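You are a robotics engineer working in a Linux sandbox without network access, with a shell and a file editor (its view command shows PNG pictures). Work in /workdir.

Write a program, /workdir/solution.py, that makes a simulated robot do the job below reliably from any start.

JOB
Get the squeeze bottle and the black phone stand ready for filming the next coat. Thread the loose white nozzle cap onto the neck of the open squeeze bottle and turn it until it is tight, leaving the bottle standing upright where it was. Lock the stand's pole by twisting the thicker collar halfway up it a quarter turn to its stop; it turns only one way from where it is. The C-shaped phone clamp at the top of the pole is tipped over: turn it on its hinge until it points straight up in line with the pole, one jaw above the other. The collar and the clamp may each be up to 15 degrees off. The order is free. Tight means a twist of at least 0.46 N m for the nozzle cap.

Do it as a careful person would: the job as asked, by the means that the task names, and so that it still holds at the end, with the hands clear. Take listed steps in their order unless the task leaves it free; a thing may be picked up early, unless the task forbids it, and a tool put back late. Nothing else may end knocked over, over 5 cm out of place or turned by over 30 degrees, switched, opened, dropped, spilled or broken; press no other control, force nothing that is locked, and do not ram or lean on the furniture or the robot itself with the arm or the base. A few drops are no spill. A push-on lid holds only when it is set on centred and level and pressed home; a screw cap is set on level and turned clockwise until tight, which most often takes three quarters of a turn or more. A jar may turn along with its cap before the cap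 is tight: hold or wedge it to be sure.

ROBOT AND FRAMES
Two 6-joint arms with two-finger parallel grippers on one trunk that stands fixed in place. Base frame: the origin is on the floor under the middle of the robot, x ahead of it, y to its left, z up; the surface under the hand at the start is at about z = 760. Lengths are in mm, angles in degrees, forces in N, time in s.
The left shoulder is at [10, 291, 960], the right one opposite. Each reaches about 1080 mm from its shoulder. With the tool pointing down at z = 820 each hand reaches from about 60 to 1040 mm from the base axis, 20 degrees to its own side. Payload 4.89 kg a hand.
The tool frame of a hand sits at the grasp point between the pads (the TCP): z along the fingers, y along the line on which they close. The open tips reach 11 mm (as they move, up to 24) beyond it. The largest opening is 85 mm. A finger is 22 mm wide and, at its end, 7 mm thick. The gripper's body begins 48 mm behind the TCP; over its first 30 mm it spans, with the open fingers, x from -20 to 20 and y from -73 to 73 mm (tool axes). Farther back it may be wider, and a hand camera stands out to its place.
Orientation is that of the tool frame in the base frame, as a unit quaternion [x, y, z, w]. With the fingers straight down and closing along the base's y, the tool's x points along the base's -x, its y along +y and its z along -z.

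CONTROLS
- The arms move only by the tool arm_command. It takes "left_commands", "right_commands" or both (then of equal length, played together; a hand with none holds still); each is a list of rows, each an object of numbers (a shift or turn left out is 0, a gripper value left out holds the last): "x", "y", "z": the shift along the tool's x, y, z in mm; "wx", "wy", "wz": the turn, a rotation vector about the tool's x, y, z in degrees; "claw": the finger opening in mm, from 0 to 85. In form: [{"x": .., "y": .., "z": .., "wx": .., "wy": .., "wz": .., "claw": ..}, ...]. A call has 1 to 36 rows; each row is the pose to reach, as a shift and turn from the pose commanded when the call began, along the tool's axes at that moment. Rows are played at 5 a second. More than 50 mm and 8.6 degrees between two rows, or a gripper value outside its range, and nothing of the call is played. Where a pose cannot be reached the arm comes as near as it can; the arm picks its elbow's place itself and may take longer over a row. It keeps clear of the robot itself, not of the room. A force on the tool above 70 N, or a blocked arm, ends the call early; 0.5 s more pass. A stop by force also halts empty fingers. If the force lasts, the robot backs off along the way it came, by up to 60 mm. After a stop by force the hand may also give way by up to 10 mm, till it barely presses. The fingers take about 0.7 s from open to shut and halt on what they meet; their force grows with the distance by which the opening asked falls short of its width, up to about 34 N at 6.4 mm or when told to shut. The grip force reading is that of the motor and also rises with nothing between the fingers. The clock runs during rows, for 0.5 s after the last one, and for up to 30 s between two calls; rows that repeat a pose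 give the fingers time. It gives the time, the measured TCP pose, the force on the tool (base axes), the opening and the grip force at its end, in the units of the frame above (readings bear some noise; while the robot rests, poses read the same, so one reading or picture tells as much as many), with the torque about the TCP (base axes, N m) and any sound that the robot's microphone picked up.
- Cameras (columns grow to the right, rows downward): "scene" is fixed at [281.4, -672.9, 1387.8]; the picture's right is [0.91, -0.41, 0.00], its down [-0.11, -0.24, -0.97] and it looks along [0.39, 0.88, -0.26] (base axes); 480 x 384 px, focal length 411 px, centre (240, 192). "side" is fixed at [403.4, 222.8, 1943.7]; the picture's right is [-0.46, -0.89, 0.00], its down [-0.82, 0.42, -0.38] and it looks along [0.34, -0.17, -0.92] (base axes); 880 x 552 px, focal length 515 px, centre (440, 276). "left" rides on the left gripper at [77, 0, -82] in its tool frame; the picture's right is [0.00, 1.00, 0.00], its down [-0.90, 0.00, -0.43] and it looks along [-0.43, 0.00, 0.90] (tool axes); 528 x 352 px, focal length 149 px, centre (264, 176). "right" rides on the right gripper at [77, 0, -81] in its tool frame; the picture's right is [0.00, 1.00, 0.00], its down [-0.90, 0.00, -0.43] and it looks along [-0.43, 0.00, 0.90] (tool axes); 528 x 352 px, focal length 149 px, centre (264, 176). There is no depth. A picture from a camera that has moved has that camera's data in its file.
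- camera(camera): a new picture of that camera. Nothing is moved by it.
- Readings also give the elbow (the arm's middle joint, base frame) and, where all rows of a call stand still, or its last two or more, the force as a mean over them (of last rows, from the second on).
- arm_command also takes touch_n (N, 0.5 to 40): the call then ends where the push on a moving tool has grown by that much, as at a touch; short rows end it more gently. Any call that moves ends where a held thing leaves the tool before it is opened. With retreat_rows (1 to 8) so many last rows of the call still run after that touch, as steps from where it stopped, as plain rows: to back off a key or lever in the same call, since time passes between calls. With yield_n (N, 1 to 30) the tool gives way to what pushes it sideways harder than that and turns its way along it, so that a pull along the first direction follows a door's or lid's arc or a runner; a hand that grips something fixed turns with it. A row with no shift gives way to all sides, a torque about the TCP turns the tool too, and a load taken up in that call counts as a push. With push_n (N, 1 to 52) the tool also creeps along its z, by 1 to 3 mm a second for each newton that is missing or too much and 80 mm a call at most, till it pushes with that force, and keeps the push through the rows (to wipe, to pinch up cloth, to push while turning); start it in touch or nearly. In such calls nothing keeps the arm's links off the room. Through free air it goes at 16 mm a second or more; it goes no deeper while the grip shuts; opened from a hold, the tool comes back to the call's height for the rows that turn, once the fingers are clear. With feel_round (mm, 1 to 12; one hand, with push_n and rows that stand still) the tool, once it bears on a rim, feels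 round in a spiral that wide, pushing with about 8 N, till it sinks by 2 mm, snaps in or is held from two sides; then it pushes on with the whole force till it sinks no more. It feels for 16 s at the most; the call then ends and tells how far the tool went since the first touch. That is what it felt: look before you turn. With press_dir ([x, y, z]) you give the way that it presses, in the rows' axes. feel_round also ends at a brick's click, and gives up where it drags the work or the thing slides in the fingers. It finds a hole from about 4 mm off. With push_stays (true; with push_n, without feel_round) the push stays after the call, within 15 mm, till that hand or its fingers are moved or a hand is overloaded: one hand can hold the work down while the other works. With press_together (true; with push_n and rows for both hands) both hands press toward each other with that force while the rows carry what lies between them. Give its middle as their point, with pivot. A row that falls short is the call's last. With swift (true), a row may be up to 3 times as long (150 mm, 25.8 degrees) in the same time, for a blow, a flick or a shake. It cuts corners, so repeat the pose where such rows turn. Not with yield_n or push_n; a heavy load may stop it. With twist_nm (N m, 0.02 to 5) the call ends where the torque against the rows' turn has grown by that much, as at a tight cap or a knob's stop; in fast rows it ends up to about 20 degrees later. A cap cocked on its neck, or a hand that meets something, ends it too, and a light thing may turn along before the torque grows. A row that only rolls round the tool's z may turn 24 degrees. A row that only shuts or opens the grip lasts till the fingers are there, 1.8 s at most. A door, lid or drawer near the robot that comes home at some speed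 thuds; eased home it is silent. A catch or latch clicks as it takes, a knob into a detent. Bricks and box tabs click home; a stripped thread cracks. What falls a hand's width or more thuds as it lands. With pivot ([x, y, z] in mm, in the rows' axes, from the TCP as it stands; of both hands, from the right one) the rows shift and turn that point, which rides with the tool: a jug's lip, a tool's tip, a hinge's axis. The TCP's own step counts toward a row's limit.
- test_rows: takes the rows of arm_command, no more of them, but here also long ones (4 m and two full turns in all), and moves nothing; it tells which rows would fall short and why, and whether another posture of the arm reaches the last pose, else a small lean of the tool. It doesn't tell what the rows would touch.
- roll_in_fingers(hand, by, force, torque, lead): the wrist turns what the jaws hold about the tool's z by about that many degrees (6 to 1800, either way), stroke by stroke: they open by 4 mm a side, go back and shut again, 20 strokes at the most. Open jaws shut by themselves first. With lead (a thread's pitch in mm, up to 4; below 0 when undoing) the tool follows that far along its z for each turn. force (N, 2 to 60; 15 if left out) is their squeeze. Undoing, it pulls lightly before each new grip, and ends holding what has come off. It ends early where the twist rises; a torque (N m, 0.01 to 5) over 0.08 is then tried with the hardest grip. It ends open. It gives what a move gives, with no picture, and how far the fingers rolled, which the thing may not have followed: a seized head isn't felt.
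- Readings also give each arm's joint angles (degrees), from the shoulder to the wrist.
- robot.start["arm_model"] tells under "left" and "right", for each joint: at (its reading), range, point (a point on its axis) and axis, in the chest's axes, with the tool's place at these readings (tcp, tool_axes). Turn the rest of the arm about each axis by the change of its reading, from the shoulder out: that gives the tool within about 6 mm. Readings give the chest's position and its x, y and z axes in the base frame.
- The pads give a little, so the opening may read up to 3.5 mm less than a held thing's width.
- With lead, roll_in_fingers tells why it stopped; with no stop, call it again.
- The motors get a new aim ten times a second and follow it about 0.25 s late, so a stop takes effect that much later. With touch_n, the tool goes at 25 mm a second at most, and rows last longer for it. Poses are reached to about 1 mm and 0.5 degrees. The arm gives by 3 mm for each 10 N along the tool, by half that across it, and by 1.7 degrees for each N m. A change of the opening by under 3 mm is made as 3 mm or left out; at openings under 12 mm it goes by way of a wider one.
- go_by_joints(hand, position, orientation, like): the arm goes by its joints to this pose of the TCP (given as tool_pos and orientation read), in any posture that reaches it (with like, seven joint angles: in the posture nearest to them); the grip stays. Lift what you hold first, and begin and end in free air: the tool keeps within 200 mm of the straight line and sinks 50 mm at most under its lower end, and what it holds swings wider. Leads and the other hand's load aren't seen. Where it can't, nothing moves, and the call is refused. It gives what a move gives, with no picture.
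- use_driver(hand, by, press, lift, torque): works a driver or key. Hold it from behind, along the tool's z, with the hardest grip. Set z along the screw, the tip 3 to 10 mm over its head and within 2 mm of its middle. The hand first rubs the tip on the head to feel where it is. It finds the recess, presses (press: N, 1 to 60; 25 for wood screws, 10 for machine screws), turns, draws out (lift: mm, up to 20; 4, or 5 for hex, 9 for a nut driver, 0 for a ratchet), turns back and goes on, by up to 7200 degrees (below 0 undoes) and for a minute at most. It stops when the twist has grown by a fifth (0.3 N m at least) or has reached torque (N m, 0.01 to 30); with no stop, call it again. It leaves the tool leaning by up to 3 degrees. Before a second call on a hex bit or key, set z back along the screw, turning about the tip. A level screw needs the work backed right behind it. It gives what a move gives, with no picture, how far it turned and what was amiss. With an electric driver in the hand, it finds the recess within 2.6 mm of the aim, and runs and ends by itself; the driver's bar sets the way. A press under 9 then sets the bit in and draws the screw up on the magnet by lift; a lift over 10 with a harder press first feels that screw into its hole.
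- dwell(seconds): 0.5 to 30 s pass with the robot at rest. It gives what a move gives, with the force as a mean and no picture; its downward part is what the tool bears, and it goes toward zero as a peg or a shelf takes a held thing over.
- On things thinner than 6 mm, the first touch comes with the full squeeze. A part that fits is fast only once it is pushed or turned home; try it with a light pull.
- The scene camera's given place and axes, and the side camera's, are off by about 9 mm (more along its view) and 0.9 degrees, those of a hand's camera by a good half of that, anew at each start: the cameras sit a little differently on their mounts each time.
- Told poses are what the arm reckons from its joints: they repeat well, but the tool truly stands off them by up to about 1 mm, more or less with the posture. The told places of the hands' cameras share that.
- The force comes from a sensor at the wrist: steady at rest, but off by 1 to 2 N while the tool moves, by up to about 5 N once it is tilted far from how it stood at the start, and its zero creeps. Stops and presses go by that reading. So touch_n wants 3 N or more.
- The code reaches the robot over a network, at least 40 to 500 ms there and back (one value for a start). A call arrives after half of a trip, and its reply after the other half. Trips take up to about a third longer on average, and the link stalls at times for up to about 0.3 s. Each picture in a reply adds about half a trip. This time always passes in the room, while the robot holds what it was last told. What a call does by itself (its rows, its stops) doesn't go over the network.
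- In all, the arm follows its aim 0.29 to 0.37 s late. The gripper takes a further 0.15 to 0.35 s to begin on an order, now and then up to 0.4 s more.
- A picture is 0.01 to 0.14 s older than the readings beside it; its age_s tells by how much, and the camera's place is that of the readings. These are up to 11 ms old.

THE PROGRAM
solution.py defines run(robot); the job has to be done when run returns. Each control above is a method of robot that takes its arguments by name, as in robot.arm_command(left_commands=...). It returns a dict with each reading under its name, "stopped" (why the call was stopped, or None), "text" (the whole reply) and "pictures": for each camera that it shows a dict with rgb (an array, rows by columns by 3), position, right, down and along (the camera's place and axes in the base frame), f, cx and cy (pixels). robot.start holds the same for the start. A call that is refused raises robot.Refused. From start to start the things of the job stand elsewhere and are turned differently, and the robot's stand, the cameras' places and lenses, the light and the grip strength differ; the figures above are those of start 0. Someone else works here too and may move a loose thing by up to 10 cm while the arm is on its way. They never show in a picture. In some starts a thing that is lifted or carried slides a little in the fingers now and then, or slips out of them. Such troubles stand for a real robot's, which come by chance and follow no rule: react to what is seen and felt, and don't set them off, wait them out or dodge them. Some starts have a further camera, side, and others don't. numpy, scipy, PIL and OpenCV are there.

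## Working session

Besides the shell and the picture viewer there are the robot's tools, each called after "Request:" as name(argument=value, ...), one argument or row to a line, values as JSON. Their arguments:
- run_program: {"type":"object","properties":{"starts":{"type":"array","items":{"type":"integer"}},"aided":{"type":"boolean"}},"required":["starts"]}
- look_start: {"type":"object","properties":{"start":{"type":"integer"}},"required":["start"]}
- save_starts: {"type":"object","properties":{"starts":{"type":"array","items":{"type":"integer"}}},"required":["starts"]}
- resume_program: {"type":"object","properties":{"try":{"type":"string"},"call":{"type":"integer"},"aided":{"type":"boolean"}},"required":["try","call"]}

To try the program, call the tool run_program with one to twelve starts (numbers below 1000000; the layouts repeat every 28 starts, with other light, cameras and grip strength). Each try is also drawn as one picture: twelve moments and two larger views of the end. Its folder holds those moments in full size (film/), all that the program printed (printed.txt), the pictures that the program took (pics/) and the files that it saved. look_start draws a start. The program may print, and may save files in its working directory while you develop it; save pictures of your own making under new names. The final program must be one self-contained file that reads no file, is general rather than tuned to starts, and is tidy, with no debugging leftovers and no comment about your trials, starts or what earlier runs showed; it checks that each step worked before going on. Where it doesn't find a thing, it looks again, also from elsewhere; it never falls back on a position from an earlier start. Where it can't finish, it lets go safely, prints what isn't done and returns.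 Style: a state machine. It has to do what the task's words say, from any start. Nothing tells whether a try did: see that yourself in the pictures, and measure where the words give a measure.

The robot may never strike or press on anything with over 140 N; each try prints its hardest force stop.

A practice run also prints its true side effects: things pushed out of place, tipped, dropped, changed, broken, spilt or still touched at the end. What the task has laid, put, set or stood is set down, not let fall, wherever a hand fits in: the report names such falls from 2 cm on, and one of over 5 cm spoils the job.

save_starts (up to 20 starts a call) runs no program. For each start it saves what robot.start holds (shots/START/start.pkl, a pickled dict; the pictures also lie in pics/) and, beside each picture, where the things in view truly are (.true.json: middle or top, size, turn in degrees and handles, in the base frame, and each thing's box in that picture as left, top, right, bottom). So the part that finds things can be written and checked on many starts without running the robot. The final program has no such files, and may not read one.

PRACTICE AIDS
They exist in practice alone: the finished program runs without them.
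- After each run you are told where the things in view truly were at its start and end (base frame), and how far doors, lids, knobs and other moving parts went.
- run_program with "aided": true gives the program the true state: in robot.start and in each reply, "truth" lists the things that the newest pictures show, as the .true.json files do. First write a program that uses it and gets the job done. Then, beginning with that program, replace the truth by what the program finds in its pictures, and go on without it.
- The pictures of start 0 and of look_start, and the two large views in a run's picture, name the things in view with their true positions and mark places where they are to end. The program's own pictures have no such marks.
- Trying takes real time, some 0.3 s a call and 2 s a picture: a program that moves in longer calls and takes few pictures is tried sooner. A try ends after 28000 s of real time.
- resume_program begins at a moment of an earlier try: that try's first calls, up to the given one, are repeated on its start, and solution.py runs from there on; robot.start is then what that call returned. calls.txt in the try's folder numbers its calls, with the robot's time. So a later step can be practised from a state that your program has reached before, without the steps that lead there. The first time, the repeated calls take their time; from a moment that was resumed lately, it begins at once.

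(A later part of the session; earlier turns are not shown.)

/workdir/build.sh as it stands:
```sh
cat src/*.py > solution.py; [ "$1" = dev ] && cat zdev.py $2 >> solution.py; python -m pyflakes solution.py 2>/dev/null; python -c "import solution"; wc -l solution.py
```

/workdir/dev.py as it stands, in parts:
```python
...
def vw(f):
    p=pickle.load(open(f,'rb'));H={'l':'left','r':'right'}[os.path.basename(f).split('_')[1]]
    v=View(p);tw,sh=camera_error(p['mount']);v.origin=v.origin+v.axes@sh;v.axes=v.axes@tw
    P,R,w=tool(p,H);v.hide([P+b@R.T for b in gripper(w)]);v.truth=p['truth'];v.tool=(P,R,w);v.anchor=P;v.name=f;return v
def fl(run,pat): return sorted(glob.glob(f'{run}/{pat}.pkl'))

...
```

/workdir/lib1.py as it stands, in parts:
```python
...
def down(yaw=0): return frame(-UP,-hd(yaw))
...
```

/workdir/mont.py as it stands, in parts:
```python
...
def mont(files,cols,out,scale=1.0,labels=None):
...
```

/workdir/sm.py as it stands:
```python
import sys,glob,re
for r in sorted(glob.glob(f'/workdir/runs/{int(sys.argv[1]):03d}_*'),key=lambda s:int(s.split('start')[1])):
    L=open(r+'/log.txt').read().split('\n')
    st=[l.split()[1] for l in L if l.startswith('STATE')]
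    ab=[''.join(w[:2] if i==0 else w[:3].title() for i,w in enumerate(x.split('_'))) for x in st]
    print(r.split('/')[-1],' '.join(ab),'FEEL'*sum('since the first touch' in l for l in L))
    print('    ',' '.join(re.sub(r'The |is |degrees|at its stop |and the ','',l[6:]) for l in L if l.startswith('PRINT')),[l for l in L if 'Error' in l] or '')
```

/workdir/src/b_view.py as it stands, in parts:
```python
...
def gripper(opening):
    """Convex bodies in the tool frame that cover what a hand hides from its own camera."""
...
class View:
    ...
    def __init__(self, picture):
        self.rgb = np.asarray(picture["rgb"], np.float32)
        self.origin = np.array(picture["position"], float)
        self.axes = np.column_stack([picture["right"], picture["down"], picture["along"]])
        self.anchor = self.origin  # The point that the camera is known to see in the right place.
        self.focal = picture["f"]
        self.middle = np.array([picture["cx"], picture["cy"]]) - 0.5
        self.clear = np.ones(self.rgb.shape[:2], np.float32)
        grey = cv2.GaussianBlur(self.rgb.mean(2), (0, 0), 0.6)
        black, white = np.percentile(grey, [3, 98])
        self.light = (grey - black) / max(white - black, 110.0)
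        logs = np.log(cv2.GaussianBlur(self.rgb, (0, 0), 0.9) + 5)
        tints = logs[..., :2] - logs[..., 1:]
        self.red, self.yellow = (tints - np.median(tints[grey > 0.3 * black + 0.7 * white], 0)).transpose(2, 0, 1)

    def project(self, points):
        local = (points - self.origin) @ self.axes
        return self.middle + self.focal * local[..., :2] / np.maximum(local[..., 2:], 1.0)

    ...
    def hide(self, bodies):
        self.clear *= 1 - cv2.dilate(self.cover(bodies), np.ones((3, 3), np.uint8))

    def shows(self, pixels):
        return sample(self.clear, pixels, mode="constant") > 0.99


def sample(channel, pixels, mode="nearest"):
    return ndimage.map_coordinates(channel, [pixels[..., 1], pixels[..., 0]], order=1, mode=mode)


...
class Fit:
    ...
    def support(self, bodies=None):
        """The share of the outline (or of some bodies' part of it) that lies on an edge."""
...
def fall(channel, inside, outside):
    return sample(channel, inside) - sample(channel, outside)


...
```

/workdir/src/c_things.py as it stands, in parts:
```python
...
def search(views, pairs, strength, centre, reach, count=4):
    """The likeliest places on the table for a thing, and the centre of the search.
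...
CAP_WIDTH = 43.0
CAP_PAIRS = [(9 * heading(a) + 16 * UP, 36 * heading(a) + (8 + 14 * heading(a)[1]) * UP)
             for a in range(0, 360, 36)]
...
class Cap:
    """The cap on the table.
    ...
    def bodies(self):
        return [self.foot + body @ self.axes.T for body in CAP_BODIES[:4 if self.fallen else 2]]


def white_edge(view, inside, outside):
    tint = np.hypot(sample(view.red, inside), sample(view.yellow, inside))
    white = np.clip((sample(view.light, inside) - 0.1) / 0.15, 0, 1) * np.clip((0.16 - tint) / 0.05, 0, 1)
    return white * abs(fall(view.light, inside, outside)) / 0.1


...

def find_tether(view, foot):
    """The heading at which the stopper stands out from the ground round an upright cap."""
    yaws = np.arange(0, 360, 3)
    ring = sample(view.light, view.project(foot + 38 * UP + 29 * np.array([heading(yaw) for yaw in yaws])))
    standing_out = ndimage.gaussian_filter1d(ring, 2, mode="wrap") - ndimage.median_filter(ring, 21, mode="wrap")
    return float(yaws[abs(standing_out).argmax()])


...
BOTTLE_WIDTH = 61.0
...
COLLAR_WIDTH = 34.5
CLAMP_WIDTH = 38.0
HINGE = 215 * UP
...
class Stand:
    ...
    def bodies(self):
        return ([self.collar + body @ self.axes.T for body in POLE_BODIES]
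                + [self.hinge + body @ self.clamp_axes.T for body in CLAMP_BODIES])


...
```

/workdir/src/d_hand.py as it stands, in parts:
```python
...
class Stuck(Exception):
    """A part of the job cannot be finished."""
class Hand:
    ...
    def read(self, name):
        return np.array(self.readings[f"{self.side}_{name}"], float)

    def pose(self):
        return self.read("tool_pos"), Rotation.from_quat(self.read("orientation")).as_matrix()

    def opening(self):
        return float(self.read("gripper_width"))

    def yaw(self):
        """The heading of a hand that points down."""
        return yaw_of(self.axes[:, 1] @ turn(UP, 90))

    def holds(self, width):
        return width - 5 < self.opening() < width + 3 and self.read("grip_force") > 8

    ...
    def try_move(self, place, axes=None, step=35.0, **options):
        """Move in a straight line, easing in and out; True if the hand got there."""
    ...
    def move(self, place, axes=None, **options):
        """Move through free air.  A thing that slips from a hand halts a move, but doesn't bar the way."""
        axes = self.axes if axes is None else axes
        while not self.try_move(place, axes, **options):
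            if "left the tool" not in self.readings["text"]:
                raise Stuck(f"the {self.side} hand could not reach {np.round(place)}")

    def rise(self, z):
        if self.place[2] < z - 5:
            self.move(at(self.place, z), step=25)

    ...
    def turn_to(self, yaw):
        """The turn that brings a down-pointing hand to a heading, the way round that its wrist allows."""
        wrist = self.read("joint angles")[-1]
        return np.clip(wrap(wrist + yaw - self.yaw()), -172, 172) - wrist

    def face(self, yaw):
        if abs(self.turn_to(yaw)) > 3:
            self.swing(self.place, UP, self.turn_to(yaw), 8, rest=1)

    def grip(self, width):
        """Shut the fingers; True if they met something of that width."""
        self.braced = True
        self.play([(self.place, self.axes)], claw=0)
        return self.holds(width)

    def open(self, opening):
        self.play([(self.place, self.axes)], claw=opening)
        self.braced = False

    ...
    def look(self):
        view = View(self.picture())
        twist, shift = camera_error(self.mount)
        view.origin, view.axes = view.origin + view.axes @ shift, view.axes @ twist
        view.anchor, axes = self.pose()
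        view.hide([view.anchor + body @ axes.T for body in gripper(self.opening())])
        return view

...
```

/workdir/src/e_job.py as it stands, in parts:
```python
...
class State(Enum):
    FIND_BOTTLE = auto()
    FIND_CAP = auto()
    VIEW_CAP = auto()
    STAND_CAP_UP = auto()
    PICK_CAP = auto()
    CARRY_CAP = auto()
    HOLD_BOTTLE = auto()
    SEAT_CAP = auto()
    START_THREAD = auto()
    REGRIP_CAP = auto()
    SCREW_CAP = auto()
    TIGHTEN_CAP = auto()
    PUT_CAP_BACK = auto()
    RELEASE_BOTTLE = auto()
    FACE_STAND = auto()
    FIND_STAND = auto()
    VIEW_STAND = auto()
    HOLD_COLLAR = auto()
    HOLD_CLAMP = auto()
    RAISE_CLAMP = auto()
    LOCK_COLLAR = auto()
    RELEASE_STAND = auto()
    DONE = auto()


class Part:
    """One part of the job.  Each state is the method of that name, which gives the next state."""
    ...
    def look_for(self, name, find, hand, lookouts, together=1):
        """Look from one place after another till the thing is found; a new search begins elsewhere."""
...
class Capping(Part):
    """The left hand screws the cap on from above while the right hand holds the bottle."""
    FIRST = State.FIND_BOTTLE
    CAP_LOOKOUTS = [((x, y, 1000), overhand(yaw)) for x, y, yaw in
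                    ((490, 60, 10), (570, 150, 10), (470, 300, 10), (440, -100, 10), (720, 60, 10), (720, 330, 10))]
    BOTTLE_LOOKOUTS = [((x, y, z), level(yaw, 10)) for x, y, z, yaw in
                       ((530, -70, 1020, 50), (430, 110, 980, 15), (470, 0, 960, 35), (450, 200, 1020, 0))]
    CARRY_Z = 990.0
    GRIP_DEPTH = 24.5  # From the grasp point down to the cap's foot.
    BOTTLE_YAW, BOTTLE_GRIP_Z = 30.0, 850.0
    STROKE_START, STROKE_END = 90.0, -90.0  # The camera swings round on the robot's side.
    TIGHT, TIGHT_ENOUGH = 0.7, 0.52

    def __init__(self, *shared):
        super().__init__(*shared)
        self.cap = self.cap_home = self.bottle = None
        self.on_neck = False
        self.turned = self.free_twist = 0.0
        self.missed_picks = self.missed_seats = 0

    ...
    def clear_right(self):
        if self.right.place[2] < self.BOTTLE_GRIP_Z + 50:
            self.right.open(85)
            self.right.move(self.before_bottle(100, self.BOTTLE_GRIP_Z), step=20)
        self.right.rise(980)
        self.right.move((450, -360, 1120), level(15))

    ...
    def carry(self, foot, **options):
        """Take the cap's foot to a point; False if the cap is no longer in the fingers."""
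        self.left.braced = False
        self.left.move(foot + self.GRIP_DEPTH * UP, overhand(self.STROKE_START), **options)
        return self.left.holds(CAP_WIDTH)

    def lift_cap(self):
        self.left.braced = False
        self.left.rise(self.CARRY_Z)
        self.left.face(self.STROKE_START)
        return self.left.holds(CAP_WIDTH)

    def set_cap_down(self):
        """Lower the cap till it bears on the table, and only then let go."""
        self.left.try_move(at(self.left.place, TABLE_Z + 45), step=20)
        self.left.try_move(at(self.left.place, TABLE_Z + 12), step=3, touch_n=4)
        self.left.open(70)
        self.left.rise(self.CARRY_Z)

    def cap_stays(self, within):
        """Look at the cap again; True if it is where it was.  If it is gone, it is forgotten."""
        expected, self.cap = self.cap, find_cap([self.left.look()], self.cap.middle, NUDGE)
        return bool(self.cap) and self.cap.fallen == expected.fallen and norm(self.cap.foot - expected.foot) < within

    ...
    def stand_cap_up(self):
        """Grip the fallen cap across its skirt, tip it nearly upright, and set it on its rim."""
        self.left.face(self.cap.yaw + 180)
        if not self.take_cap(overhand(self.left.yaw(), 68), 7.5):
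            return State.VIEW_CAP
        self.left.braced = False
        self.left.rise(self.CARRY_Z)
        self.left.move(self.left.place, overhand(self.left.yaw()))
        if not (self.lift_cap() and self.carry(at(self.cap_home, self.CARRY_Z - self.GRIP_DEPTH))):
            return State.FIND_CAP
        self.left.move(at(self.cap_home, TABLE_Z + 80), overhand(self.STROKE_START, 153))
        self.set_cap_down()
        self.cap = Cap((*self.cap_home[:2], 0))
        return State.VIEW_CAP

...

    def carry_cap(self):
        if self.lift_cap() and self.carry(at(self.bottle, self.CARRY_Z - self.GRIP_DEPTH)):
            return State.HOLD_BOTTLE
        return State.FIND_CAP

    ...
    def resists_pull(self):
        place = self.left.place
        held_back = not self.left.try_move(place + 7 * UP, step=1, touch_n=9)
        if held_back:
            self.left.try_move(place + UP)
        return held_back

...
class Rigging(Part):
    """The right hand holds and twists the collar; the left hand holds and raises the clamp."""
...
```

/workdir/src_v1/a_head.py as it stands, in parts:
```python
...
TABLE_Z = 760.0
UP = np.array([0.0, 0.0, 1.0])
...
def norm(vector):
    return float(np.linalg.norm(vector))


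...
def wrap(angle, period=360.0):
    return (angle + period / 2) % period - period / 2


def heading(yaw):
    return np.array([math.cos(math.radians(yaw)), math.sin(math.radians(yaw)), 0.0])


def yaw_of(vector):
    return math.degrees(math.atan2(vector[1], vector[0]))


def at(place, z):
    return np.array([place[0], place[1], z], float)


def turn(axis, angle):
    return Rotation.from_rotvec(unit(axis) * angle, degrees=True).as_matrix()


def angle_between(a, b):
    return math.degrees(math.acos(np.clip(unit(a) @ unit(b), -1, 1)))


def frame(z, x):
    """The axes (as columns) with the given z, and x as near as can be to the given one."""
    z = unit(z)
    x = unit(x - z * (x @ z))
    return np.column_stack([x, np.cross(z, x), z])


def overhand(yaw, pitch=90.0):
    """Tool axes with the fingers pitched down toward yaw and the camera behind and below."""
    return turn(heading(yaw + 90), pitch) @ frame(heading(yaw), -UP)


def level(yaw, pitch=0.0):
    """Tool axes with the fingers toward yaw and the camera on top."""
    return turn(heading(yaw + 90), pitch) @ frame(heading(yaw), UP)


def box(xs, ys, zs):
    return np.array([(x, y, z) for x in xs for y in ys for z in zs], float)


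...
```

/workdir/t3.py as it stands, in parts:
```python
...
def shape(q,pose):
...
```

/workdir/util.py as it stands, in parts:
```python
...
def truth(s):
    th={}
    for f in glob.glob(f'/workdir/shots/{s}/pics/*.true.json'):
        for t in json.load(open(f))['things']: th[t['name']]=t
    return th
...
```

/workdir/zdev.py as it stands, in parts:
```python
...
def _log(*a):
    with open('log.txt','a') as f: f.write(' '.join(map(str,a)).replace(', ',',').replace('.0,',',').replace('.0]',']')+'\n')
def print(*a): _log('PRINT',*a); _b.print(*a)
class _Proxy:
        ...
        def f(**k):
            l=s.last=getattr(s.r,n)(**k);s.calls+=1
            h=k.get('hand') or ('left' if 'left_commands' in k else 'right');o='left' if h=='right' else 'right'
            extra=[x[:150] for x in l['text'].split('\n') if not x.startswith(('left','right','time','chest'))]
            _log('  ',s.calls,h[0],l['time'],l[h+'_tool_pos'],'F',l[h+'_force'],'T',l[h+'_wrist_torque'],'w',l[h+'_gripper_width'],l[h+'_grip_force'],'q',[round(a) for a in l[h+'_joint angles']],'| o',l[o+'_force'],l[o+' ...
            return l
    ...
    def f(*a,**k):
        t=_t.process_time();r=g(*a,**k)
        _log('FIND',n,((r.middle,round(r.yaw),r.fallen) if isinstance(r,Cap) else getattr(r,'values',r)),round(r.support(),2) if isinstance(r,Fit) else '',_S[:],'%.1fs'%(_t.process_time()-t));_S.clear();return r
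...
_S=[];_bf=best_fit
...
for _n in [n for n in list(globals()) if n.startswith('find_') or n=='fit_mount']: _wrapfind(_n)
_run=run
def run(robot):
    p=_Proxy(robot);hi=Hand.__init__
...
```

```bash
cd /workdir && cat > lg.sh <<'E'
# lg.sh run pattern nlines [occurrence]
grep -m${4:-1} -A$3 "$2" runs/$1/log.txt | tail -$(($3+1)) | sed -E 's/q \[[^]]*\] //; s/; the commanded pose[^]]*//; s/the force on the tool changed by as much as was asked/TOUCH/; s/ \[\(\[8[0-9]+,[-0-9]+,971.*//; s/ \((left|right) hand\)//; s/stopped in row/@/' | cut -c1-${W:-260}
E
sh lg.sh 014_start11 "STATE hold_collar" 20 | tail -14; echo; sh lg.sh 014_start23 "STATE seat_cap" 18; grep -E "FIND find_cap|PIC.*_cap" runs/014_start23/log.txt | tail -3 | cut -c1-90; echo;  grep -E "FIND find_cap|PIC.*_cap|left the" runs/014_start20/log.txt | tail -n +7| head -22 | cut -c1-70
```

```text
   83 r 173.1 [863.1,51.5,983.6] F [-0.1,1.6,-2] T [0.01,-0.28,-0.24] w 85.1 0.1 | o [2.9,-4.7,1.5] 0.22 85.1 
   84 r 175.0 [863.6,52.5,983.9] F [0.5,1.9,-2.9] T [0.03,-0.36,-0.24] w 60.1 0.0 | o [2.9,-4.8,1.6] 0.22 85.1 
   85 r 177.2 [862.5,51.3,982.8] F [2.4,0.2,-1.2] T [0.18,-0.02,0.23] w 60.1 0.1 | o [3.2,-5,2.2] 0.22 85.1 
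   86 r 178.3 [862.5,51.2,982.8] F [2.5,-0.1,-1.1] T [0.17,-0.01,0.27] w 60.1 0.0 | o [2.9,-4.9,2.1] 0.23 85.1 
   87 r 179.9 [861.8,51.6,982.5] F [-0.1,0.8,-0.7] T [0.13,-0.04,0.21] w 34.1 29.9 | o [3.4,-5.3,1.9] 0.23 85.1 
STATE hold_clamp
   88 l 183.5 [832.8,131.1,1182.3] F [3.2,-4,1.6] T [0.14,0.19,0.05] w 85.1 0.1 | o [-1.3,0.3,-0.9] 0.16 34.1 
   89 l 188.6 [889.3,64.3,1191] F [3.5,-3.8,1.8] T [0.17,0.21,-0.01] w 62.0 0.0 | o [-1.1,0.3,-1.2] 0.09 34.1 
   90 l 190.8 [889.2,64.3,1191.4] F [4.4,-4.6,1.7] T [-0.1,0.14,0.01] w 42.0 26.2 | o [-1.1,0.6,-0.8] 0.2 34.1 
STATE release_stand
   91 r 192.6 [863,50.7,982.8] F [2.3,-0.4,-1.1] T [0.19,-0.01,0.26] w 62.5 0.0 | o [3.1,-4.1,1.6] 0.0 42.0 
   92 l 194.1 [889.2,64.4,1191.4] F [3.5,-4.1,1.4] T [0.12,0.18,0.02] w 62.5 0.0 | o [2.2,-0.6,-0.7] 0.26 62.5 
   93 r 196.3 [862.3,51.8,982.8] F [0.9,1.8,-3.3] T [0.03,-0.42,-0.21] w 62.5 0.1 | o [3.9,-3.6,1.8] -0.05 62.5 
   94 r 198.5 [777.4,33.3,1005.9] F [0.8,1.3,-2.6] T [0.05,-0.29,-0.16] w 62.5 0.1 | o [4,-4,1.7] -0.03 62.5 

STATE seat_cap
   43 l 84.9 [715.8,89.7,962.5] F [-0.5,-0.6,1] T [0.08,-0.1,0] w 42.0 44.5 | o [-1.1,0.7,0.7] -0.22 60.4 
   44 l 86.6 [717.2,90.1,954.5] F [-0.5,-0.8,0.1] T [0.12,-0.06,0] w 42.0 44.3 | o [-1.9,0.4,1.3] -0.24 60.4 
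   45 l 89.7 [716.3,89.9,939.5] F [-1.2,-2,1.1] T [0.22,-0.02,0] w 42.0 44.3 | o [-1,1,0.9] -0.24 60.4 ["@ 12: TOUCH]
STATE start_thread
   46 l 95.2 [716.1,91.5,937.8] F [-2.4,1.5,4.6] T [0.2,0.29,0.04] w 42.0 44.0 | o [2.2,-0.5,0.9] -0.17 60.4 
   47 l 98.1 [715.6,91,939.8] F [0.6,1.9,-7.7] T [0.28,0.35,0.06] w 42.0 44.4 | o [-1,-2.8,5.8] -0.15 60.4 
   48 l 104.0 [715.6,89.6,943.2] F [-0.7,-0.7,-0.1] T [0.12,-0.1,-0.01] w 42.0 43.7 | o [-1.5,0.5,1.2] -0.18 60.4 
   49 l 106.9 [715.8,90,949.6] F [-0.6,-1.5,-0.3] T [0.21,-0.08,-0.01] w 42.0 44.1 | o [-1.8,0.9,0.4] -0.23 60.4 
STATE put_cap_back
   50 l 108.4 [715.5,90.1,987.9] F [-0.9,-0.5,-0.9] T [0.09,-0.12,-0.01] w 42.0 43.8 | o [-1.6,0.6,0.8] -0.22 60.4 
   51 r 109.9 [715,89.9,850.1] F [-0.7,0.8,0.4] T [-0.09,0.09,-0.25] w 84.8 0.0 | o [-0.9,-0.7,-1] -0.01 42.0 
   52 r 112.3 [629.9,40.7,849.9] F [-0.5,0.6,1.1] T [-0.14,0.18,-0.21] w 84.8 0.1 | o [-0.9,-0.7,-1.3] -0.01 42.0 
   53 r 114.9 [630,40.8,980.2] F [-0.5,0.4,0.3] T [-0.09,0.07,-0.19] w 84.8 0.0 | o [-0.8,-0.4,-1.2] -0.02 42.0 
   54 r 119.4 [448.7,-358.8,1119.6] F [-0.6,0.5,0.9] T [-0.09,0.17,-0.21] w 84.8 0.1 | o [-0.9,-0.5,-0.7] -0.01 42.0 
   55 l 120.9 [715.4,90,987.7] F [-0.3,-0.1,0] T [0.02,-0.04,-0.03] w 42.0 43.8 | o [-0.7,0.2,1.1] -0.17 84.8 
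   56 l 124.1 [448.6,0,990.8] F [-0.2,-0.7,-0.3] T [0.11,-0.05,0] w 41.6 42.7 | o [-0.3,-0.3,1] -0.09 84.8 
   57 l 127.6 [448.9,-0.1,804.8] F [-0.4,-1,-0.6] T [0.14,-0.05,0.02] w 41.6 42.7 | o [-0.2,0.2,0.8] -0.15 84.8 
   58 l 130.6 [449,0.1,783] F [-0.7,-0.8,0.8] T [0.08,-0.12,0] w 41.6 42.8 | o [-0.7,0,0.8] -0.15 84.8 ["@ 11: TOUCH]
FIND find_cap (array([450.1, -0.4,767. ]),75,False)  [] 0.1s
PIC 15_l_find_cap [([719,92,989],-90,1),([716,90,842],-90,0)] [([862,3,971],90.0),([859,3,
FIND find_cap (array([921.3,211.4,782. ]),340,True)  [] 1.7s

   32 l 69.3 [451.5,48.5,987.8] F [0,0,-0.4] T [0.01,0.04,-0.01] w 7.6
PIC 09_l_find_cap [([450,50,784],-90,0),([663,128,842],-116,0)] [([862
FIND find_cap (array([817.8,107.4,782. ]),72,True)  [] 1.7s
PIC 10_l_view_cap [([450,50,784],-90,0),([663,128,842],-116,0)] [([862
FIND find_cap None  [] 1.7s
PIC 11_l_find_cap [([450,50,784],-90,0),([663,128,842],-116,0)] [([862
FIND find_cap (array([812.6,360.2,782. ]),47,True)  [] 1.7s
PIC 12_l_view_cap [([450,50,784],-90,0),([663,128,842],-116,0)] [([862
FIND find_cap (array([709.2,444.7,767. ]),276,False)  [] 0.1s
PIC 13_l_view_cap [([450,50,784],-90,0),([663,128,842],-116,0)] [([862
FIND find_cap (array([720. ,434.3,767. ]),108,False)  [] 1.6s
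PIC 14_l_pick_cap [([450,50,784],-90,0),([663,128,842],-116,0)] [([862
FIND find_cap (array([717.6,442.8,782. ]),157,True)  [] 1.9s
PIC 15_l_view_cap [([450,50,784],-90,0),([663,128,842],-116,0)] [([862
FIND find_cap (array([720.6,432.2,767. ]),354,False)  [] 0.1s
PIC 16_l_view_cap [([450,50,784],-90,0),([663,128,842],-116,0)] [([862
FIND find_cap (array([720.9,432.9,767. ]),24,False)  [] 0.1s
PIC 17_l_pick_cap [([450,50,784],-90,0),([663,128,842],-116,0)] [([862
FIND find_cap (array([727.8,440.9,782. ]),42,True)  [] 1.7s
PIC 18_l_view_cap [([450,50,784],-90,0),([663,128,842],-116,0)] [([862
FIND find_cap (array([722.4,432.8,767. ]),24,False)  [] 1.6s
PIC 19_l_view_cap [([450,50,784],-90,0),([663,128,842],-116,0)] [([862
```

```bash
cd /workdir && sh lg.sh 014_start23 "STATE put_cap_back" 20 | tail -11 | cut -c1-130; sh lg.sh 014_start20 "STATE carry_cap" 3| cut -c1-220; grep -h -A3 "STATE hold_clamp" runs/01[23]*/log.txt | grep -v "w 62\|w 85\|w 61\|w 84" | grep -o "w [0-9.]*" | tr '\n' ' '; python - <<'E'
from dev import *
F=fl('runs/014_start23','15_*')+fl('runs/014_start20','09_*')+fl('runs/014_start20','11_*')+fl('runs/014_start20','13_*')
mont([vw(f).rgb[:,:,::-1].astype(np.uint8).copy() for f in F],2,'v/a.png',1.2,[f[-20:] for f in F])
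print(vw(fl('runs/014_start20','*view_stand')[-1]).truth['nozzle cap'])
E
```

```text
   59 l 132.3 [449,0.1,783.1] F [-0.7,-0.9,0.5] T [0.12,-0.09,0.01] w 70.8 0.0 | o [-0.5,0.2,0.8] -0.18 84.8 
   60 l 135.5 [448,0.3,989.5] F [-0.4,-1,-0.9] T [0.14,-0.06,-0.03] w 70.8 0.0 | o [-0.6,0.2,0.9] -0.17 84.8 
STATE find_cap
   61 l 137.0 [448,0.3,989.5] F [-0.8,-1.1,-0.6] T [0.15,-0.12,-0.02] w 56.8 0.1 | o [-0.3,0.1,0.6] -0.15 84.8 
   62 r 138.2 [450.6,-360.3,1119.7] F [-0.6,0,0.8] T [-0.1,0.15,-0.15] w 84.8 0.1 | o [-0.4,-1.2,-0.8] -0.02 56.8 
   63 l 140.2 [448.3,-0.7,989.5] F [-0.8,-0.9,-0.1] T [0.11,-0.11,-0.01] w 85.2 0.1 | o [-0.6,0.2,0.8] -0.19 84.8 
   64 l 143.3 [448.2,-0.3,989.9] F [0,-1.4,-0.2] T [0.2,-0.02,0.01] w 85.2 0.0 | o [-0.4,0.1,0.9] -0.17 84.8 
   65 l 145.8 [570.7,149.8,1000.5] F [0.1,-1.2,-0.6] T [0.16,0,0] w 85.2 0.1 | o [-0.3,0,0.7] -0.13 84.8 
PIC 15_l_find_cap [([719,92,989],-90,1),([716,90,842],-90,0)]
FIND find_cap (array([921.3,211.4,782. ]),340,True)  [] 1.7s
STATE view_cap
STATE carry_cap
   32 l 69.3 [451.5,48.5,987.8] F [0,0,-0.4] T [0.01,0.04,-0.01] w 7.6 1.5 | o [0.6,-2.4,0.8] 0.48 85.1 ['heard: thud','@ 11: the held thing left the tool]
   33 l 70.8 [452.6,48.8,990] F [-0.2,-0.2,-0.6] T [0.04,0,-0.02] w 0.0 20.7 | o [0.3,-2.2,1.3] 0.44 85.1 
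STATE find_cap
w 38.4 w 38.8 w 40.4 w 39.2 w 39.3 w 37.9 w 39.1 w 39.6 w 37.4 w 39.2 w 39.2 w 38.4 w 38.1 w 40.0 w 40.0 w 38.7 w 38.8 w 38.2 {'name': 'nozzle cap', 'centre': [450.0, 50.0, 784.0], 'size': [42.0, 42.0, 47.0], 'yaw': -90.0, 'tilt': 0, 'foot_top_z': [760.0, 807.0]}
```

View /workdir/v/a.png

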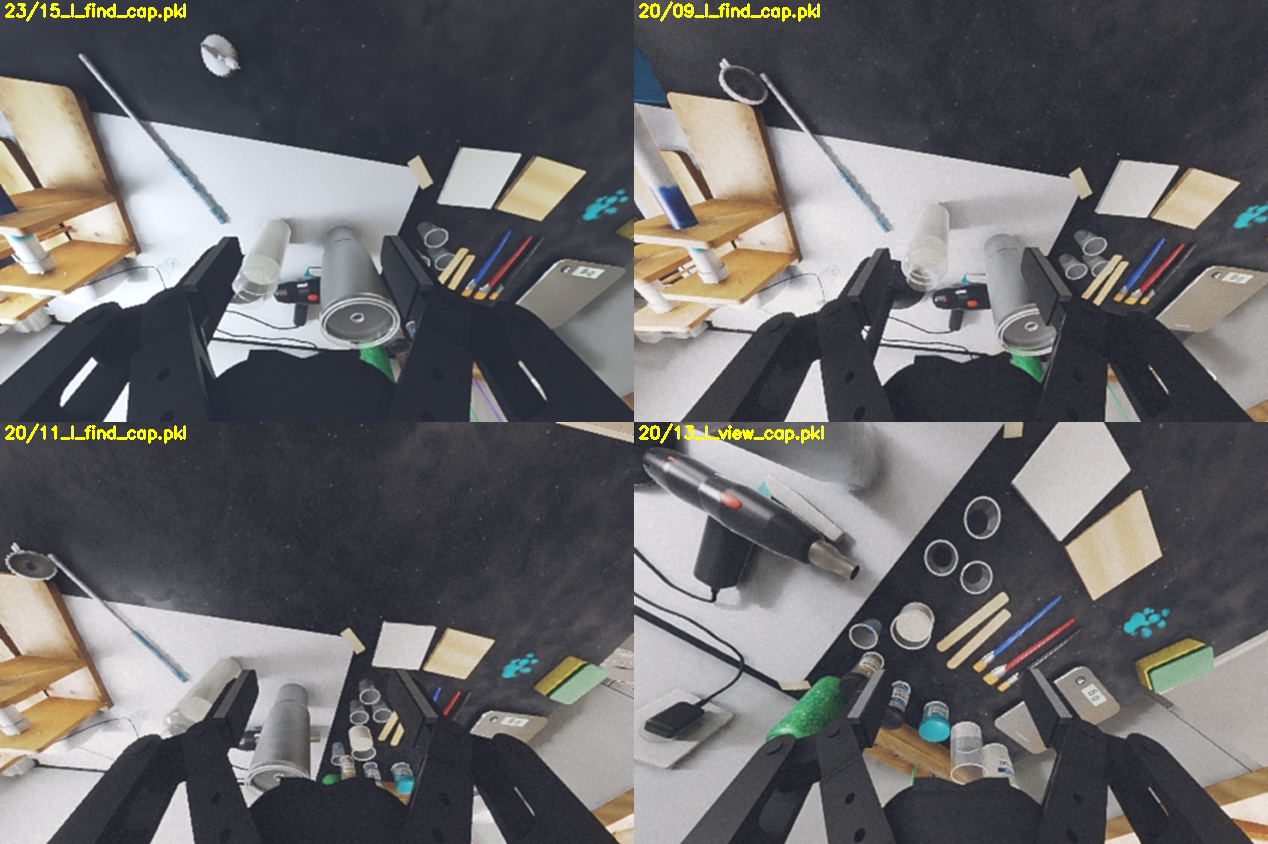

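```bash
cd /workdir && python - <<'E'
p='src/b_view.py';s=open(p).read()
s=s.replace('''        self.clear = np.ones(self.rgb.shape[:2], np.float32)
''','''        self.clear = np.ones(self.rgb.shape[:2], np.float32)
        self.novelty = np.zeros(self.rgb.shape[:2], np.float32)
''')
s=s.replace('''    def shows(self, pixels):''','''    def compare(self, earlier):
        """Mark what has turned up since an earlier picture from nearly the same place."""
        pixels = np.indices(self.clear.shape)[::-1].transpose(1, 2, 0)
        rays = np.dstack([(pixels - self.middle) / self.focal, np.ones(self.clear.shape)]) @ self.axes.T
        there = earlier.project(self.origin + 300 * rays)
        before = sample(earlier.light, there)
        change = np.maximum(self.light - ndimage.maximum_filter(before, 3),
                            ndimage.minimum_filter(before, 3) - self.light)
        detail = ndimage.morphological_gradient(ndimage.gaussian_filter(self.light, 1), 11)
        self.novelty = ndimage.gaussian_filter(1.0 * (((change > 0.04) | ~earlier.shows(there)) & (detail > 0.1)), 2)

    def shows(self, pixels):''')
open(p,'w').write(s)

p='src/c_things.py';s=open(p).read()
a=s.index('def white_edge');b=s.index('def find_tether')
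s=s[:a]+'''def whiteness(view, pixels):
    tint = np.hypot(sample(view.red, pixels), sample(view.yellow, pixels))
    return np.clip((sample(view.light, pixels) - 0.08) / 0.12, 0, 1) * np.clip((0.2 - tint) / 0.06, 0, 1)


def white_spot(view, inside, outside):
    return whiteness(view, inside) * fall(view.light, inside, outside) / 0.25


def new_spot(view, inside, outside):
    return sample(view.novelty, inside) - 0.3 * sample(view.novelty, outside)


def white_edge(view, inside, outside):
    """The edge of a white thing on a darker or lighter ground; it has to run the way the outline does."""
    middle, along = (inside + outside) / 2, (outside - inside)[..., ::-1] * (0.5, -0.5)
    aslant = abs(fall(view.light, middle - along, middle + along))
    return whiteness(view, inside) * (abs(fall(view.light, inside, outside)) - aslant) / 0.06


def find_cap(view, near):
    """The cap, upright or fallen over, within its own width of a place; or None."""
    def fits(sides, yaws):
        return [(fit_outline([view], lambda values: Cap(values, side).bodies(), (*place[:2], yaw), (15, 15, 30),
                             white_edge), side) for place in places for side in sides for yaw in yaws]

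    places = search([view], CAP_PAIRS, white_spot, near, 40, count=2)
    found = fits([0], [0])
    if max(fit.support() for fit, _ in found) < 0.85:
        found += fits((-1, 1), range(0, 360, 30))
    fit, side = max(found, key=lambda each: each[0].support())
    if fit.support() < 0.55:
        return None
    cap = Cap(fit.values, side)
    return cap if cap.fallen else Cap((*cap.foot[:2], find_tether(view, cap.foot)))


'''+s[b:]
open(p,'w').write(s)

p='src/d_hand.py';s=open(p).read()
s=s.replace("return width - 5 < self.opening() < width + 3 and","return abs(self.opening() - width) < 5 and")
open(p,'w').write(s)
p='src/c_things.py';s=open(p).read()
s=s.replace("CLAMP_WIDTH = 38.0","CLAMP_WIDTH = 39.5")
open(p,'w').write(s)

p='src/e_job.py';s=open(p).read()
s=s.replace("STAND_CAP_UP = auto()","FETCH_CAP = auto()")
a=s.index('    CAP_LOOKOUTS');b=s.index('    BOTTLE_LOOKOUTS')
s=s[:a]+'''    CAP_AREA = (510, 70), (230, 400)
    CAP_LOOKOUTS = [(470, 290), (630, 240), (630, 0), (470, -130), (470, 80)]
'''+s[b:]
s=s.replace('''        self.on_neck = False
        self.turned = self''','''        self.survey, self.ruled_out = [], []
        self.on_neck = False
        self.turned = self''')
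a=s.index('    def cap_stays');b=s.index('    def carry_cap')
s=s[:a]+'''    def spares_bottle(self, axes):
        """Whether the hand, with its camera, keeps off the bottle when it takes the cap with these axes."""
        camera = box((55, 80, 100), (-25, 0, 25), (-60, -105))
        points = self.cap.middle + (np.vstack(gripper(62) + [camera]) - 12 * UP) @ axes.T
        return np.linalg.norm((points - self.bottle)[:, :2], axis=1).min() > BOTTLE_WIDTH / 2 + 10

    def take_cap(self, choices, depth):
        """Come down on the cap's skirt, with another choice of tool axes after each miss; True if it is held."""
        choices = [axes for axes in choices if self.spares_bottle(axes) and self.left.can_face(hand_yaw(axes))]
        self.missed_picks += 1
        if not choices:
            return False
        axes = choices[(self.missed_picks - 1) % len(choices)]
        ready = self.cap.middle - depth * axes[:, 2] + 60 * UP
        self.left.face(hand_yaw(axes))
        self.left.move(at(ready, self.left.place[2]), axes, claw=62)
        if self.left.try_move(ready, step=6, touch_n=5):
            seen = find_cap(self.left.look(), self.cap.middle)
            if seen and seen.fallen == self.cap.fallen and norm(seen.middle - self.cap.middle) < 10:
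                self.left.try_move(seen.middle - depth * axes[:, 2], step=6, touch_n=5)
                if self.left.place[2] < ready[2] - 52:
                    if self.left.grip(CAP_WIDTH):
                        self.missed_picks, self.ruled_out = 0, []
                        return True
                    self.left.open(62)
        self.left.rise(self.CARRY_Z)
        return False

    def point_down(self, yaw):
        self.left.rise(self.CARRY_Z)
        self.left.move(self.left.place, overhand(self.left.yaw()), claw=85)
        self.left.face(yaw)

    def find_bottle(self):
        self.left.move((420, 460, 1050))
        self.right.rise(960)
        self.bottle = self.look_for("bottle", find_bottle, self.right, self.BOTTLE_LOOKOUTS, together=2)
        self.clear_right()
        return State.CARRY_CAP if self.left.holds(CAP_WIDTH) else State.FIND_CAP

    def find_cap(self):
        """Look over the table.  Once the cap has been lost, it is what is new since the first look."""
        self.on_neck = False
        self.point_down(0)
        self.clear_right()
        views = []
        for place in self.CAP_LOOKOUTS:
            self.left.move(at(place, 1000), overhand(0))
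            views.append(self.left.look())
        for view, earlier in zip(views, self.survey):
            view.compare(earlier)
        spot = white_spot if self.cap_home is None else new_spot
        places = [place for place in search(views, CAP_PAIRS, spot, *self.CAP_AREA, count=3)[:-1]
                  if all(norm((place - other)[:2]) > 25 for other in self.ruled_out)]
        if not places:
            raise Stuck("the nozzle cap was not found")
        if self.cap_home is None:
            self.survey = views
        self.cap = Cap(places[0])
        return State.VIEW_CAP

    def view_cap(self):
        """With the camera straight above, the tether stands clear of the cap whichever way it points."""
        near = self.cap.middle
        for yaw in (90, 30):
            self.point_down(yaw)
            self.left.move(at(near, 965) + 65 * heading(yaw), overhand(yaw))
            self.cap = find_cap(self.left.look(), near)
            if self.cap:
                break
        else:
            self.ruled_out.append(near)
            return State.FIND_CAP
        if self.cap_home is None:
            self.cap_home = self.cap.middle
            for view in self.survey:
                view.hide(self.cap.bodies())
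        return State.FETCH_CAP if self.cap.fallen or self.missed_picks > 1 else State.PICK_CAP

    def fetch_cap(self):
        """Take a fallen or hemmed-in cap aslant, and set it on its rim where it first stood."""
        axis, homeward = self.cap.axes[:, 2], yaw_of(self.cap_home - self.cap.middle)
        choices = []
        for lean in (self.cap.yaw, homeward, homeward + 50, homeward - 50, yaw_of(self.cap.middle - self.bottle)):
            fingers = overhand(lean + 180, 68)[:, 2]
            camera_side = frame(fingers, axis)[:, 0]
            choices.append(frame(fingers, camera_side * math.copysign(1, camera_side @ heading(lean))))
        if not self.take_cap(choices, 7.5 if self.cap.fallen else 19):
            return State.VIEW_CAP
        held = axis @ self.left.axes
        pitch = max(range(60, 154), key=lambda each: overhand(0, each)[2] @ held)
        if not (self.lift_cap() and self.carry(at(self.cap_home, self.CARRY_Z - self.GRIP_DEPTH))):
            return State.FIND_CAP
        self.left.move(at(self.cap_home, TABLE_Z + 80), overhand(self.STROKE_START, pitch))
        return self.set_cap_down()

    def pick_cap(self):
        """Grip the upright cap from above, with the tether between the fingers."""
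        yaws = [self.cap.yaw + offset for offset in (14, 194)]
        yaws.sort(key=lambda yaw: abs(wrap(yaw - self.STROKE_START)))
        taken = self.take_cap([overhand(yaw) for yaw in yaws], self.GRIP_DEPTH - 7)
        return State.CARRY_CAP if taken else State.VIEW_CAP

'''+s[b:]
s=s.replace('''        self.left.rise(self.CARRY_Z)
        self.left.face(self.STROKE_START)
        return''','''        self.left.rise(self.CARRY_Z)
        if angle_between(self.left.axes[:, 2], -UP) > 5:
            self.left.move(self.left.place, overhand(self.left.yaw()))
        self.left.face(self.STROKE_START)
        return''')
s=s.replace('''        self.left.try_move(at(self.left.place, TABLE_Z + 45), step=20)
        self.left.try_move(at(self.left.place, TABLE_Z + 12), step=3, touch_n=4)
        self.left.open(70)
        self.left.rise(self.CARRY_Z)
''','''        if not (self.left.holds(CAP_WIDTH) and self.left.try_move(at(self.left.place, TABLE_Z + 45), step=20)):
            return State.FIND_CAP
        self.left.try_move(at(self.left.place, TABLE_Z + 12), step=3, touch_n=4)
        self.left.open(75)
        self.left.rise(self.CARRY_Z)
        self.cap = Cap(self.cap_home)
        return State.VIEW_CAP
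''')
s=s.replace('''            self.set_cap_down()
        return State.FIND_CAP''','''            return self.set_cap_down()
        return State.FIND_CAP''')
s=s.replace('''        held_back = not self.left.try_move(place + 7 * UP, step=1, touch_n=9)
''','''        self.left.try_move(place + 9 * UP, step=1.5, touch_n=5)
        held_back = self.left.pose()[0][2] < place[2] + 4
''')
open(p,'w').write(s)

p='src/d_hand.py';s=open(p).read()
s=s.replace('''        """The heading of a hand that points down."""
        return yaw_of(self.axes[:, 1] @ turn(UP, 90))''','''        return hand_yaw(self.axes)''')
s=s.replace('''    def face(self, yaw):''','''    def can_face(self, yaw):
        return abs(wrap(self.yaw() + self.turn_to(yaw) - yaw)) < 1

    def face(self, yaw):''')
open(p,'w').write(s)
p='src/a_head.py';s=open(p).read()
s=s.replace('''def level(yaw''','''def hand_yaw(axes):
    """The yaw of overhand tool axes, whatever their pitch."""
    return wrap(yaw_of(axes[:, 1]) - 90)


def level(yaw''')
open(p,'w').write(s)
p='zdev.py';s=open(p).read()
s=s.replace("_run=run\n","""_fo=fit_outline
def fit_outline(*a,**k):
    f=_fo(*a,**k)
    if a[4] is white_edge: _S.append(round(float(f.support()),2));_S[:]=sorted(set(_S))[::-1][:4]
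    return f
_run=run
""")
open(p,'w').write(s)
open('hdrop.py','w').write('''

def hook(p):
    import random
    rnd=random.Random(int(p.start['pictures']['left']['rgb'].sum())+SEED);n=[0]
    cc=Capping.carry_cap
    def carry_cap(s):
        n[0]+=1
        if n[0]>DROPS: s.left.open(60);s.left.rise(990);print('all drops recovered');return State.DONE
        t=rnd.random()
        s.left.braced=False
        if t<.5: s.left.rise(850+280*t)
        else: s.lift_cap();s.carry(at(s.left.place+(s.bottle-s.left.place)*(t-.5)*2,s.CARRY_Z-24.5))
        _log('STATE DROP',s.left.place);s.left.open(48);return State.FIND_CAP
    Capping.carry_cap=carry_cap;Rigging.FIRST=State.DONE;Part.MOST_VISITS=16
DROPS=3;SEED=0
''')
E
sh build.sh dev hdrop.py
```

```text
1238 solution.py
```

Request:
run_program(
  starts=[0,2,3,7],
  aided=true,
)

```text
start 0: the program ran to its end; ended at 423 s after 200 calls; force stops 0; side effects: squeeze bottle/cap tipped; squeeze bottle/cap was dropped, not set down; picture: runs/015_start0/film.png
truly, at the start (base frame, mm): squeeze bottle middle [606.0, 199.0, 842.0], turned -114.0 degrees; stand twist clutch middle [862.0, 53.0, 971.0], turned to 90.0 degrees (shut 0.0, open 90.0); phone holder middle [880.0, 64.0, 1189.0], turned to 80.0 degrees (shut 0.0, open 80.0)
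truly, at the end (base frame, mm): squeeze bottle middle [606.0, 199.0, 842.0], turned -114.0 degrees; stand twist clutch middle [862.0, 53.0, 971.0], turned to 90.0 degrees (shut 0.0, open 90.0); phone holder middle [880.0, 64.0, 1189.0], turned to 80.0 degrees (shut 0.0, open 80.0); clear cup lid middle [720.0, 287.0, 933.0], turned -90.0 degrees; crumpled paper scrap middle [708.0, 253.0, 888.0], turned -118.0 degrees; crumpled paper scrap middle [692.0, 293.0, 891.0], turned -49.0 degrees; crumpled paper scrap middle [733.0, 254.0, 889.0], turned -26.0 degrees; crumpled paper scrap middle [708.0, 308.0, 892.0], turned 116.0 degrees; crumpled paper scrap middle [749.0, 271.0, 888.0], turned -21.0 degrees; crumpled paper scrap middle [732.0, 312.0, 888.0], turned -142.0 degrees; crumpled paper scrap middle [721.0, 284.0, 869.0], turned 164.0 degrees; crumpled paper scrap middle [718.0, 315.0, 877.0], turned 102.0 degrees; crumpled paper scrap middle [751.0, 287.0, 878.0], turned -158.0 degrees; crumpled paper scrap middle [742.0, 306.0, 875.0], turned 160.0 degrees; crumpled paper scrap middle [709.0, 292.0, 857.0], turned -169.0 degrees; crumpled paper scrap middle [707.0, 312.0, 863.0], turned 33.0 degrees
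truly, parts that move: stand twist clutch turns from 0 (shut) to 90 (open) degrees: 90 at the start, 90 to 90 on the way, 90 at the end; phone holder turns from 0 (shut) to 80 (open) degrees: 80 at the start, 80 to 80 on the way, 80 at the end; bottle tip cap turns from 0 (shut) to 100 (open) degrees: 72 at the start, 71.9 to 74.3 on the way, 74.3 at the end; left turner arm turns from 0 (shut) to 360 (open) degrees: 0 at the start, 0 to 0 on the way, 0 at the end; right turner arm turns from 0 (shut) to 360 (open) degrees: -0 at the start, -0 to -0 on the way, -0 at the end; stand pole slides from 0 (shut) to 130 (open) mm: 0.1 at the start, 0.1 to 0.1 on the way, 0.1 at the end; work lamp head turns from 0 (shut) to 45 (open) degrees: 0 at the start, 0 to 0 on the way, 0 at the end
Not done: the nozzle cap is not known to be tight on the upright bottle (VIEW_CAP: too many attempts).

start 2: the program ran to its end; ended at 336 s after 149 calls; force stops 0; side effects: squeeze bottle/cap was dropped, not set down; picture: runs/015_start2/film.png
truly, at the start (base frame, mm): squeeze bottle middle [595.0, 129.0, 842.0], turned -55.0 degrees; stand twist clutch middle [862.0, 53.0, 971.0], turned to 90.0 degrees (shut 0.0, open 90.0); phone holder middle [880.0, 64.0, 1189.0], turned to 80.0 degrees (shut 0.0, open 80.0)
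truly, at the end (base frame, mm): squeeze bottle middle [595.0, 129.0, 842.0], turned -55.0 degrees; stand twist clutch middle [862.0, 53.0, 971.0], turned to 90.0 degrees (shut 0.0, open 90.0); phone holder middle [880.0, 64.0, 1189.0], turned to 80.0 degrees (shut 0.0, open 80.0); bottle tip cap middle [495.0, -4.0, 792.0], turned to 73.9 degrees (shut 0.0, open 100.0); nozzle cap middle [505.0, 22.0, 784.0], turned 84.0 degrees; pen stick middle [550.0, -82.0, 767.0], turned 127.0 degrees; top-coated pen barrel middle [654.0, -5.0, 767.0], turned 127.0 degrees; left turner arm middle [552.0, -221.0, 858.0], turned to 0.0 degrees (shut 0.0, open 360.0); tumbler middle [570.0, -369.0, 858.0], turned -83.0 degrees; crumpled paper scrap middle [701.0, 249.0, 888.0], turned -118.0 degrees; crumpled paper scrap middle [682.0, 269.0, 891.0], turned -8.0 degrees; right turner arm middle [649.0, -359.0, 858.0], turned to -0.0 degrees (shut 0.0, open 360.0); crumpled paper scrap middle [726.0, 251.0, 889.0], turned -29.0 degrees; clear cup lid middle [713.0, 283.0, 933.0], turned -90.0 degrees; crumpled paper scrap middle [685.0, 290.0, 891.0], turned -54.0 degrees; crumpled paper scrap middle [736.0, 256.0, 874.0], turned 176.0 degrees
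truly, parts that move: stand twist clutch turns from 0 (shut) to 90 (open) degrees: 90 at the start, 90 to 90 on the way, 90 at the end; phone holder turns from 0 (shut) to 80 (open) degrees: 80 at the start, 80 to 80 on the way, 80 at the end; bottle tip cap turns from 0 (shut) to 100 (open) degrees: 72 at the start, 72 to 73.9 on the way, 73.9 at the end; left turner arm turns from 0 (shut) to 360 (open) degrees: 0 at the start, 0 to 0 on the way, 0 at the end; right turner arm turns from 0 (shut) to 360 (open) degrees: -0 at the start, -0 to -0 on the way, -0 at the end; stand pole slides from 0 (shut) to 130 (open) mm: 0.1 at the start, 0.1 to 0.1 on the way, 0.1 at the end
all drops recovered

start 3: the program ran to its end; ended at 343 s after 149 calls; force stops 0; side effects: none; picture: runs/015_start3/film.png
truly, at the start (base frame, mm): squeeze bottle middle [685.0, 137.0, 842.0], turned -69.0 degrees; stand twist clutch middle [912.0, 53.0, 971.0], turned to 90.0 degrees (shut 0.0, open 90.0); phone holder middle [930.0, 64.0, 1189.0], turned to 80.0 degrees (shut 0.0, open 80.0)
truly, at the end (base frame, mm): squeeze bottle middle [685.0, 137.0, 842.0], turned -69.0 degrees; stand twist clutch middle [912.0, 53.0, 971.0], turned to 90.0 degrees (shut 0.0, open 90.0); phone holder middle [930.0, 64.0, 1189.0], turned to 80.0 degrees (shut 0.0, open 80.0); bottle tip cap middle [473.0, 33.0, 792.0], turned to 74.2 degrees (shut 0.0, open 100.0); nozzle cap middle [497.0, 48.0, 784.0], turned 46.0 degrees; pen stick middle [600.0, -82.0, 767.0], turned 127.0 degrees; tumbler middle [620.0, -369.0, 858.0], turned -83.0 degrees; top-coated pen barrel middle [704.0, -5.0, 767.0], turned 127.0 degrees; left turner arm middle [602.0, -221.0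, 858.0], turned to 0.0 degrees (shut 0.0, open 360.0); crumpled paper scrap middle [732.0, 269.0, 891.0], turned -8.0 degrees; crumpled paper scrap middle [735.0, 290.0, 891.0], turned -54.0 degrees; clear cup lid middle [763.0, 283.0, 933.0], turned -90.0 degrees; right turner arm middle [699.0, -359.0, 858.0], turned to -0.0 degrees (shut 0.0, open 360.0); crumpled paper scrap middle [764.0, 281.0, 869.0], turned 163.0 degrees; crumpled paper scrap middle [751.0, 305.0, 892.0], turned 116.0 degrees; crumpled paper scrap middle [792.0, 267.0, 888.0], turned -20.0 degrees
truly, parts that move: stand twist clutch turns from 0 (shut) to 90 (open) degrees: 90 at the start, 90 to 90 on the way, 90 at the end; phone holder turns from 0 (shut) to 80 (open) degrees: 80 at the start, 80 to 80 on the way, 80 at the end; bottle tip cap turns from 0 (shut) to 100 (open) degrees: 72 at the start, 72 to 74.2 on the way, 74.2 at the end; left turner arm turns from 0 (shut) to 360 (open) degrees: 0 at the start, 0 to 0 on the way, 0 at the end; right turner arm turns from 0 (shut) to 360 (open) degrees: -0 at the start, -0 to -0 on the way, -0 at the end; stand pole slides from 0 (shut) to 130 (open) mm: 0.1 at the start, 0.1 to 0.1 on the way, 0.1 at the end; work lamp head turns from 0 (shut) to 45 (open) degrees: 0 at the start, 0 to 0 on the way, 0 at the end
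all drops recovered

start 7: the program ran to its end; ended at 358 s after 169 calls; force stops 0; side effects: squeeze bottle/cap was dropped, not set down; picture: runs/015_start7/film.png
truly, at the start (base frame, mm): squeeze bottle middle [658.0, 72.0, 842.0], turned -95.0 degrees; stand twist clutch middle [862.0, -47.0, 971.0], turned to 90.0 degrees (shut 0.0, open 90.0); phone holder middle [880.0, -36.0, 1189.0], turned to 80.0 degrees (shut 0.0, open 80.0)
truly, at the end (base frame, mm): squeeze bottle middle [658.0, 72.0, 842.0], turned -95.0 degrees; stand twist clutch middle [862.0, -47.0, 971.0], turned to 90.0 degrees (shut 0.0, open 90.0); phone holder middle [880.0, -36.0, 1189.0], turned to 80.0 degrees (shut 0.0, open 80.0); bottle tip cap middle [478.0, -71.0, 792.0], turned to 73.2 degrees (shut 0.0, open 100.0); nozzle cap middle [454.0, -56.0, 784.0], turned 161.0 degrees; pen stick middle [550.0, -182.0, 767.0], turned 127.0 degrees; left turner arm middle [552.0, -321.0, 858.0], turned to 0.0 degrees (shut 0.0, open 360.0); tumbler middle [570.0, -469.0, 858.0], turned -83.0 degrees; top-coated pen barrel middle [654.0, -105.0, 767.0], turned 127.0 degrees; crumpled paper scrap middle [682.0, 169.0, 891.0], turned -8.0 degrees; crumpled paper scrap middle [701.0, 149.0, 888.0], turned -118.0 degrees; crumpled paper scrap middle [689.0, 159.0, 878.0], turned -124.0 degrees; right turner arm middle [649.0, -459.0, 858.0], turned to -0.0 degrees (shut 0.0, open 360.0); crumpled paper scrap middle [682.0, 179.0, 876.0], turned -133.0 degrees; crumpled paper scrap middle [714.0, 147.0, 875.0], turned 99.0 degrees; crumpled paper scrap middle [685.0, 190.0, 891.0], turned -54.0 degrees
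truly, parts that move: stand twist clutch turns from 0 (shut) to 90 (open) degrees: 90 at the start, 90 to 90 on the way, 90 at the end; phone holder turns from 0 (shut) to 80 (open) degrees: 80 at the start, 80 to 80 on the way, 80 at the end; left turner arm turns from 0 (shut) to 360 (open) degrees: 0 at the start, 0 to 0 on the way, 0 at the end; bottle tip cap turns from 0 (shut) to 100 (open) degrees: 72 at the start, 72 to 73.3 on the way, 73.2 at the end; right turner arm turns from 0 (shut) to 360 (open) degrees: -0 at the start, -0 to -0 on the way, -0 at the end; stand pole slides from 0 (shut) to 130 (open) mm: 0.1 at the start, 0.1 to 0.1 on the way, 0.1 at the end; work lamp head turns from 0 (shut) to 45 (open) degrees: 0 at the start, 0 to 0 on the way, 0 at the end
all drops recovered
```

```bash
cd /workdir && python sm.py 15 | grep start
```

```text
015_start0 fiBot fiCap viCap piCap DR fiCap viCap feCap viCap piCap DR fiCap viCap piCap DR fiCap viCap piCap viCap piCap viCap feCap viCap feCap viCap feCap viCap feCap viCap feCap viCap feCap viCap fiCap viCap feCap viCap feCap viCap feCap 
015_start2 fiBot fiCap viCap piCap DR fiCap viCap feCap viCap piCap DR fiCap viCap feCap viCap piCap DR fiCap viCap piCap 
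015_start3 fiBot fiCap viCap piCap DR fiCap viCap piCap DR fiCap viCap feCap viCap piCap DR fiCap viCap feCap viCap piCap 
015_start7 fiBot fiCap viCap piCap DR fiCap viCap feCap viCap piCap DR fiCap viCap feCap viCap piCap DR fiCap viCap feCap viCap piCap 
```

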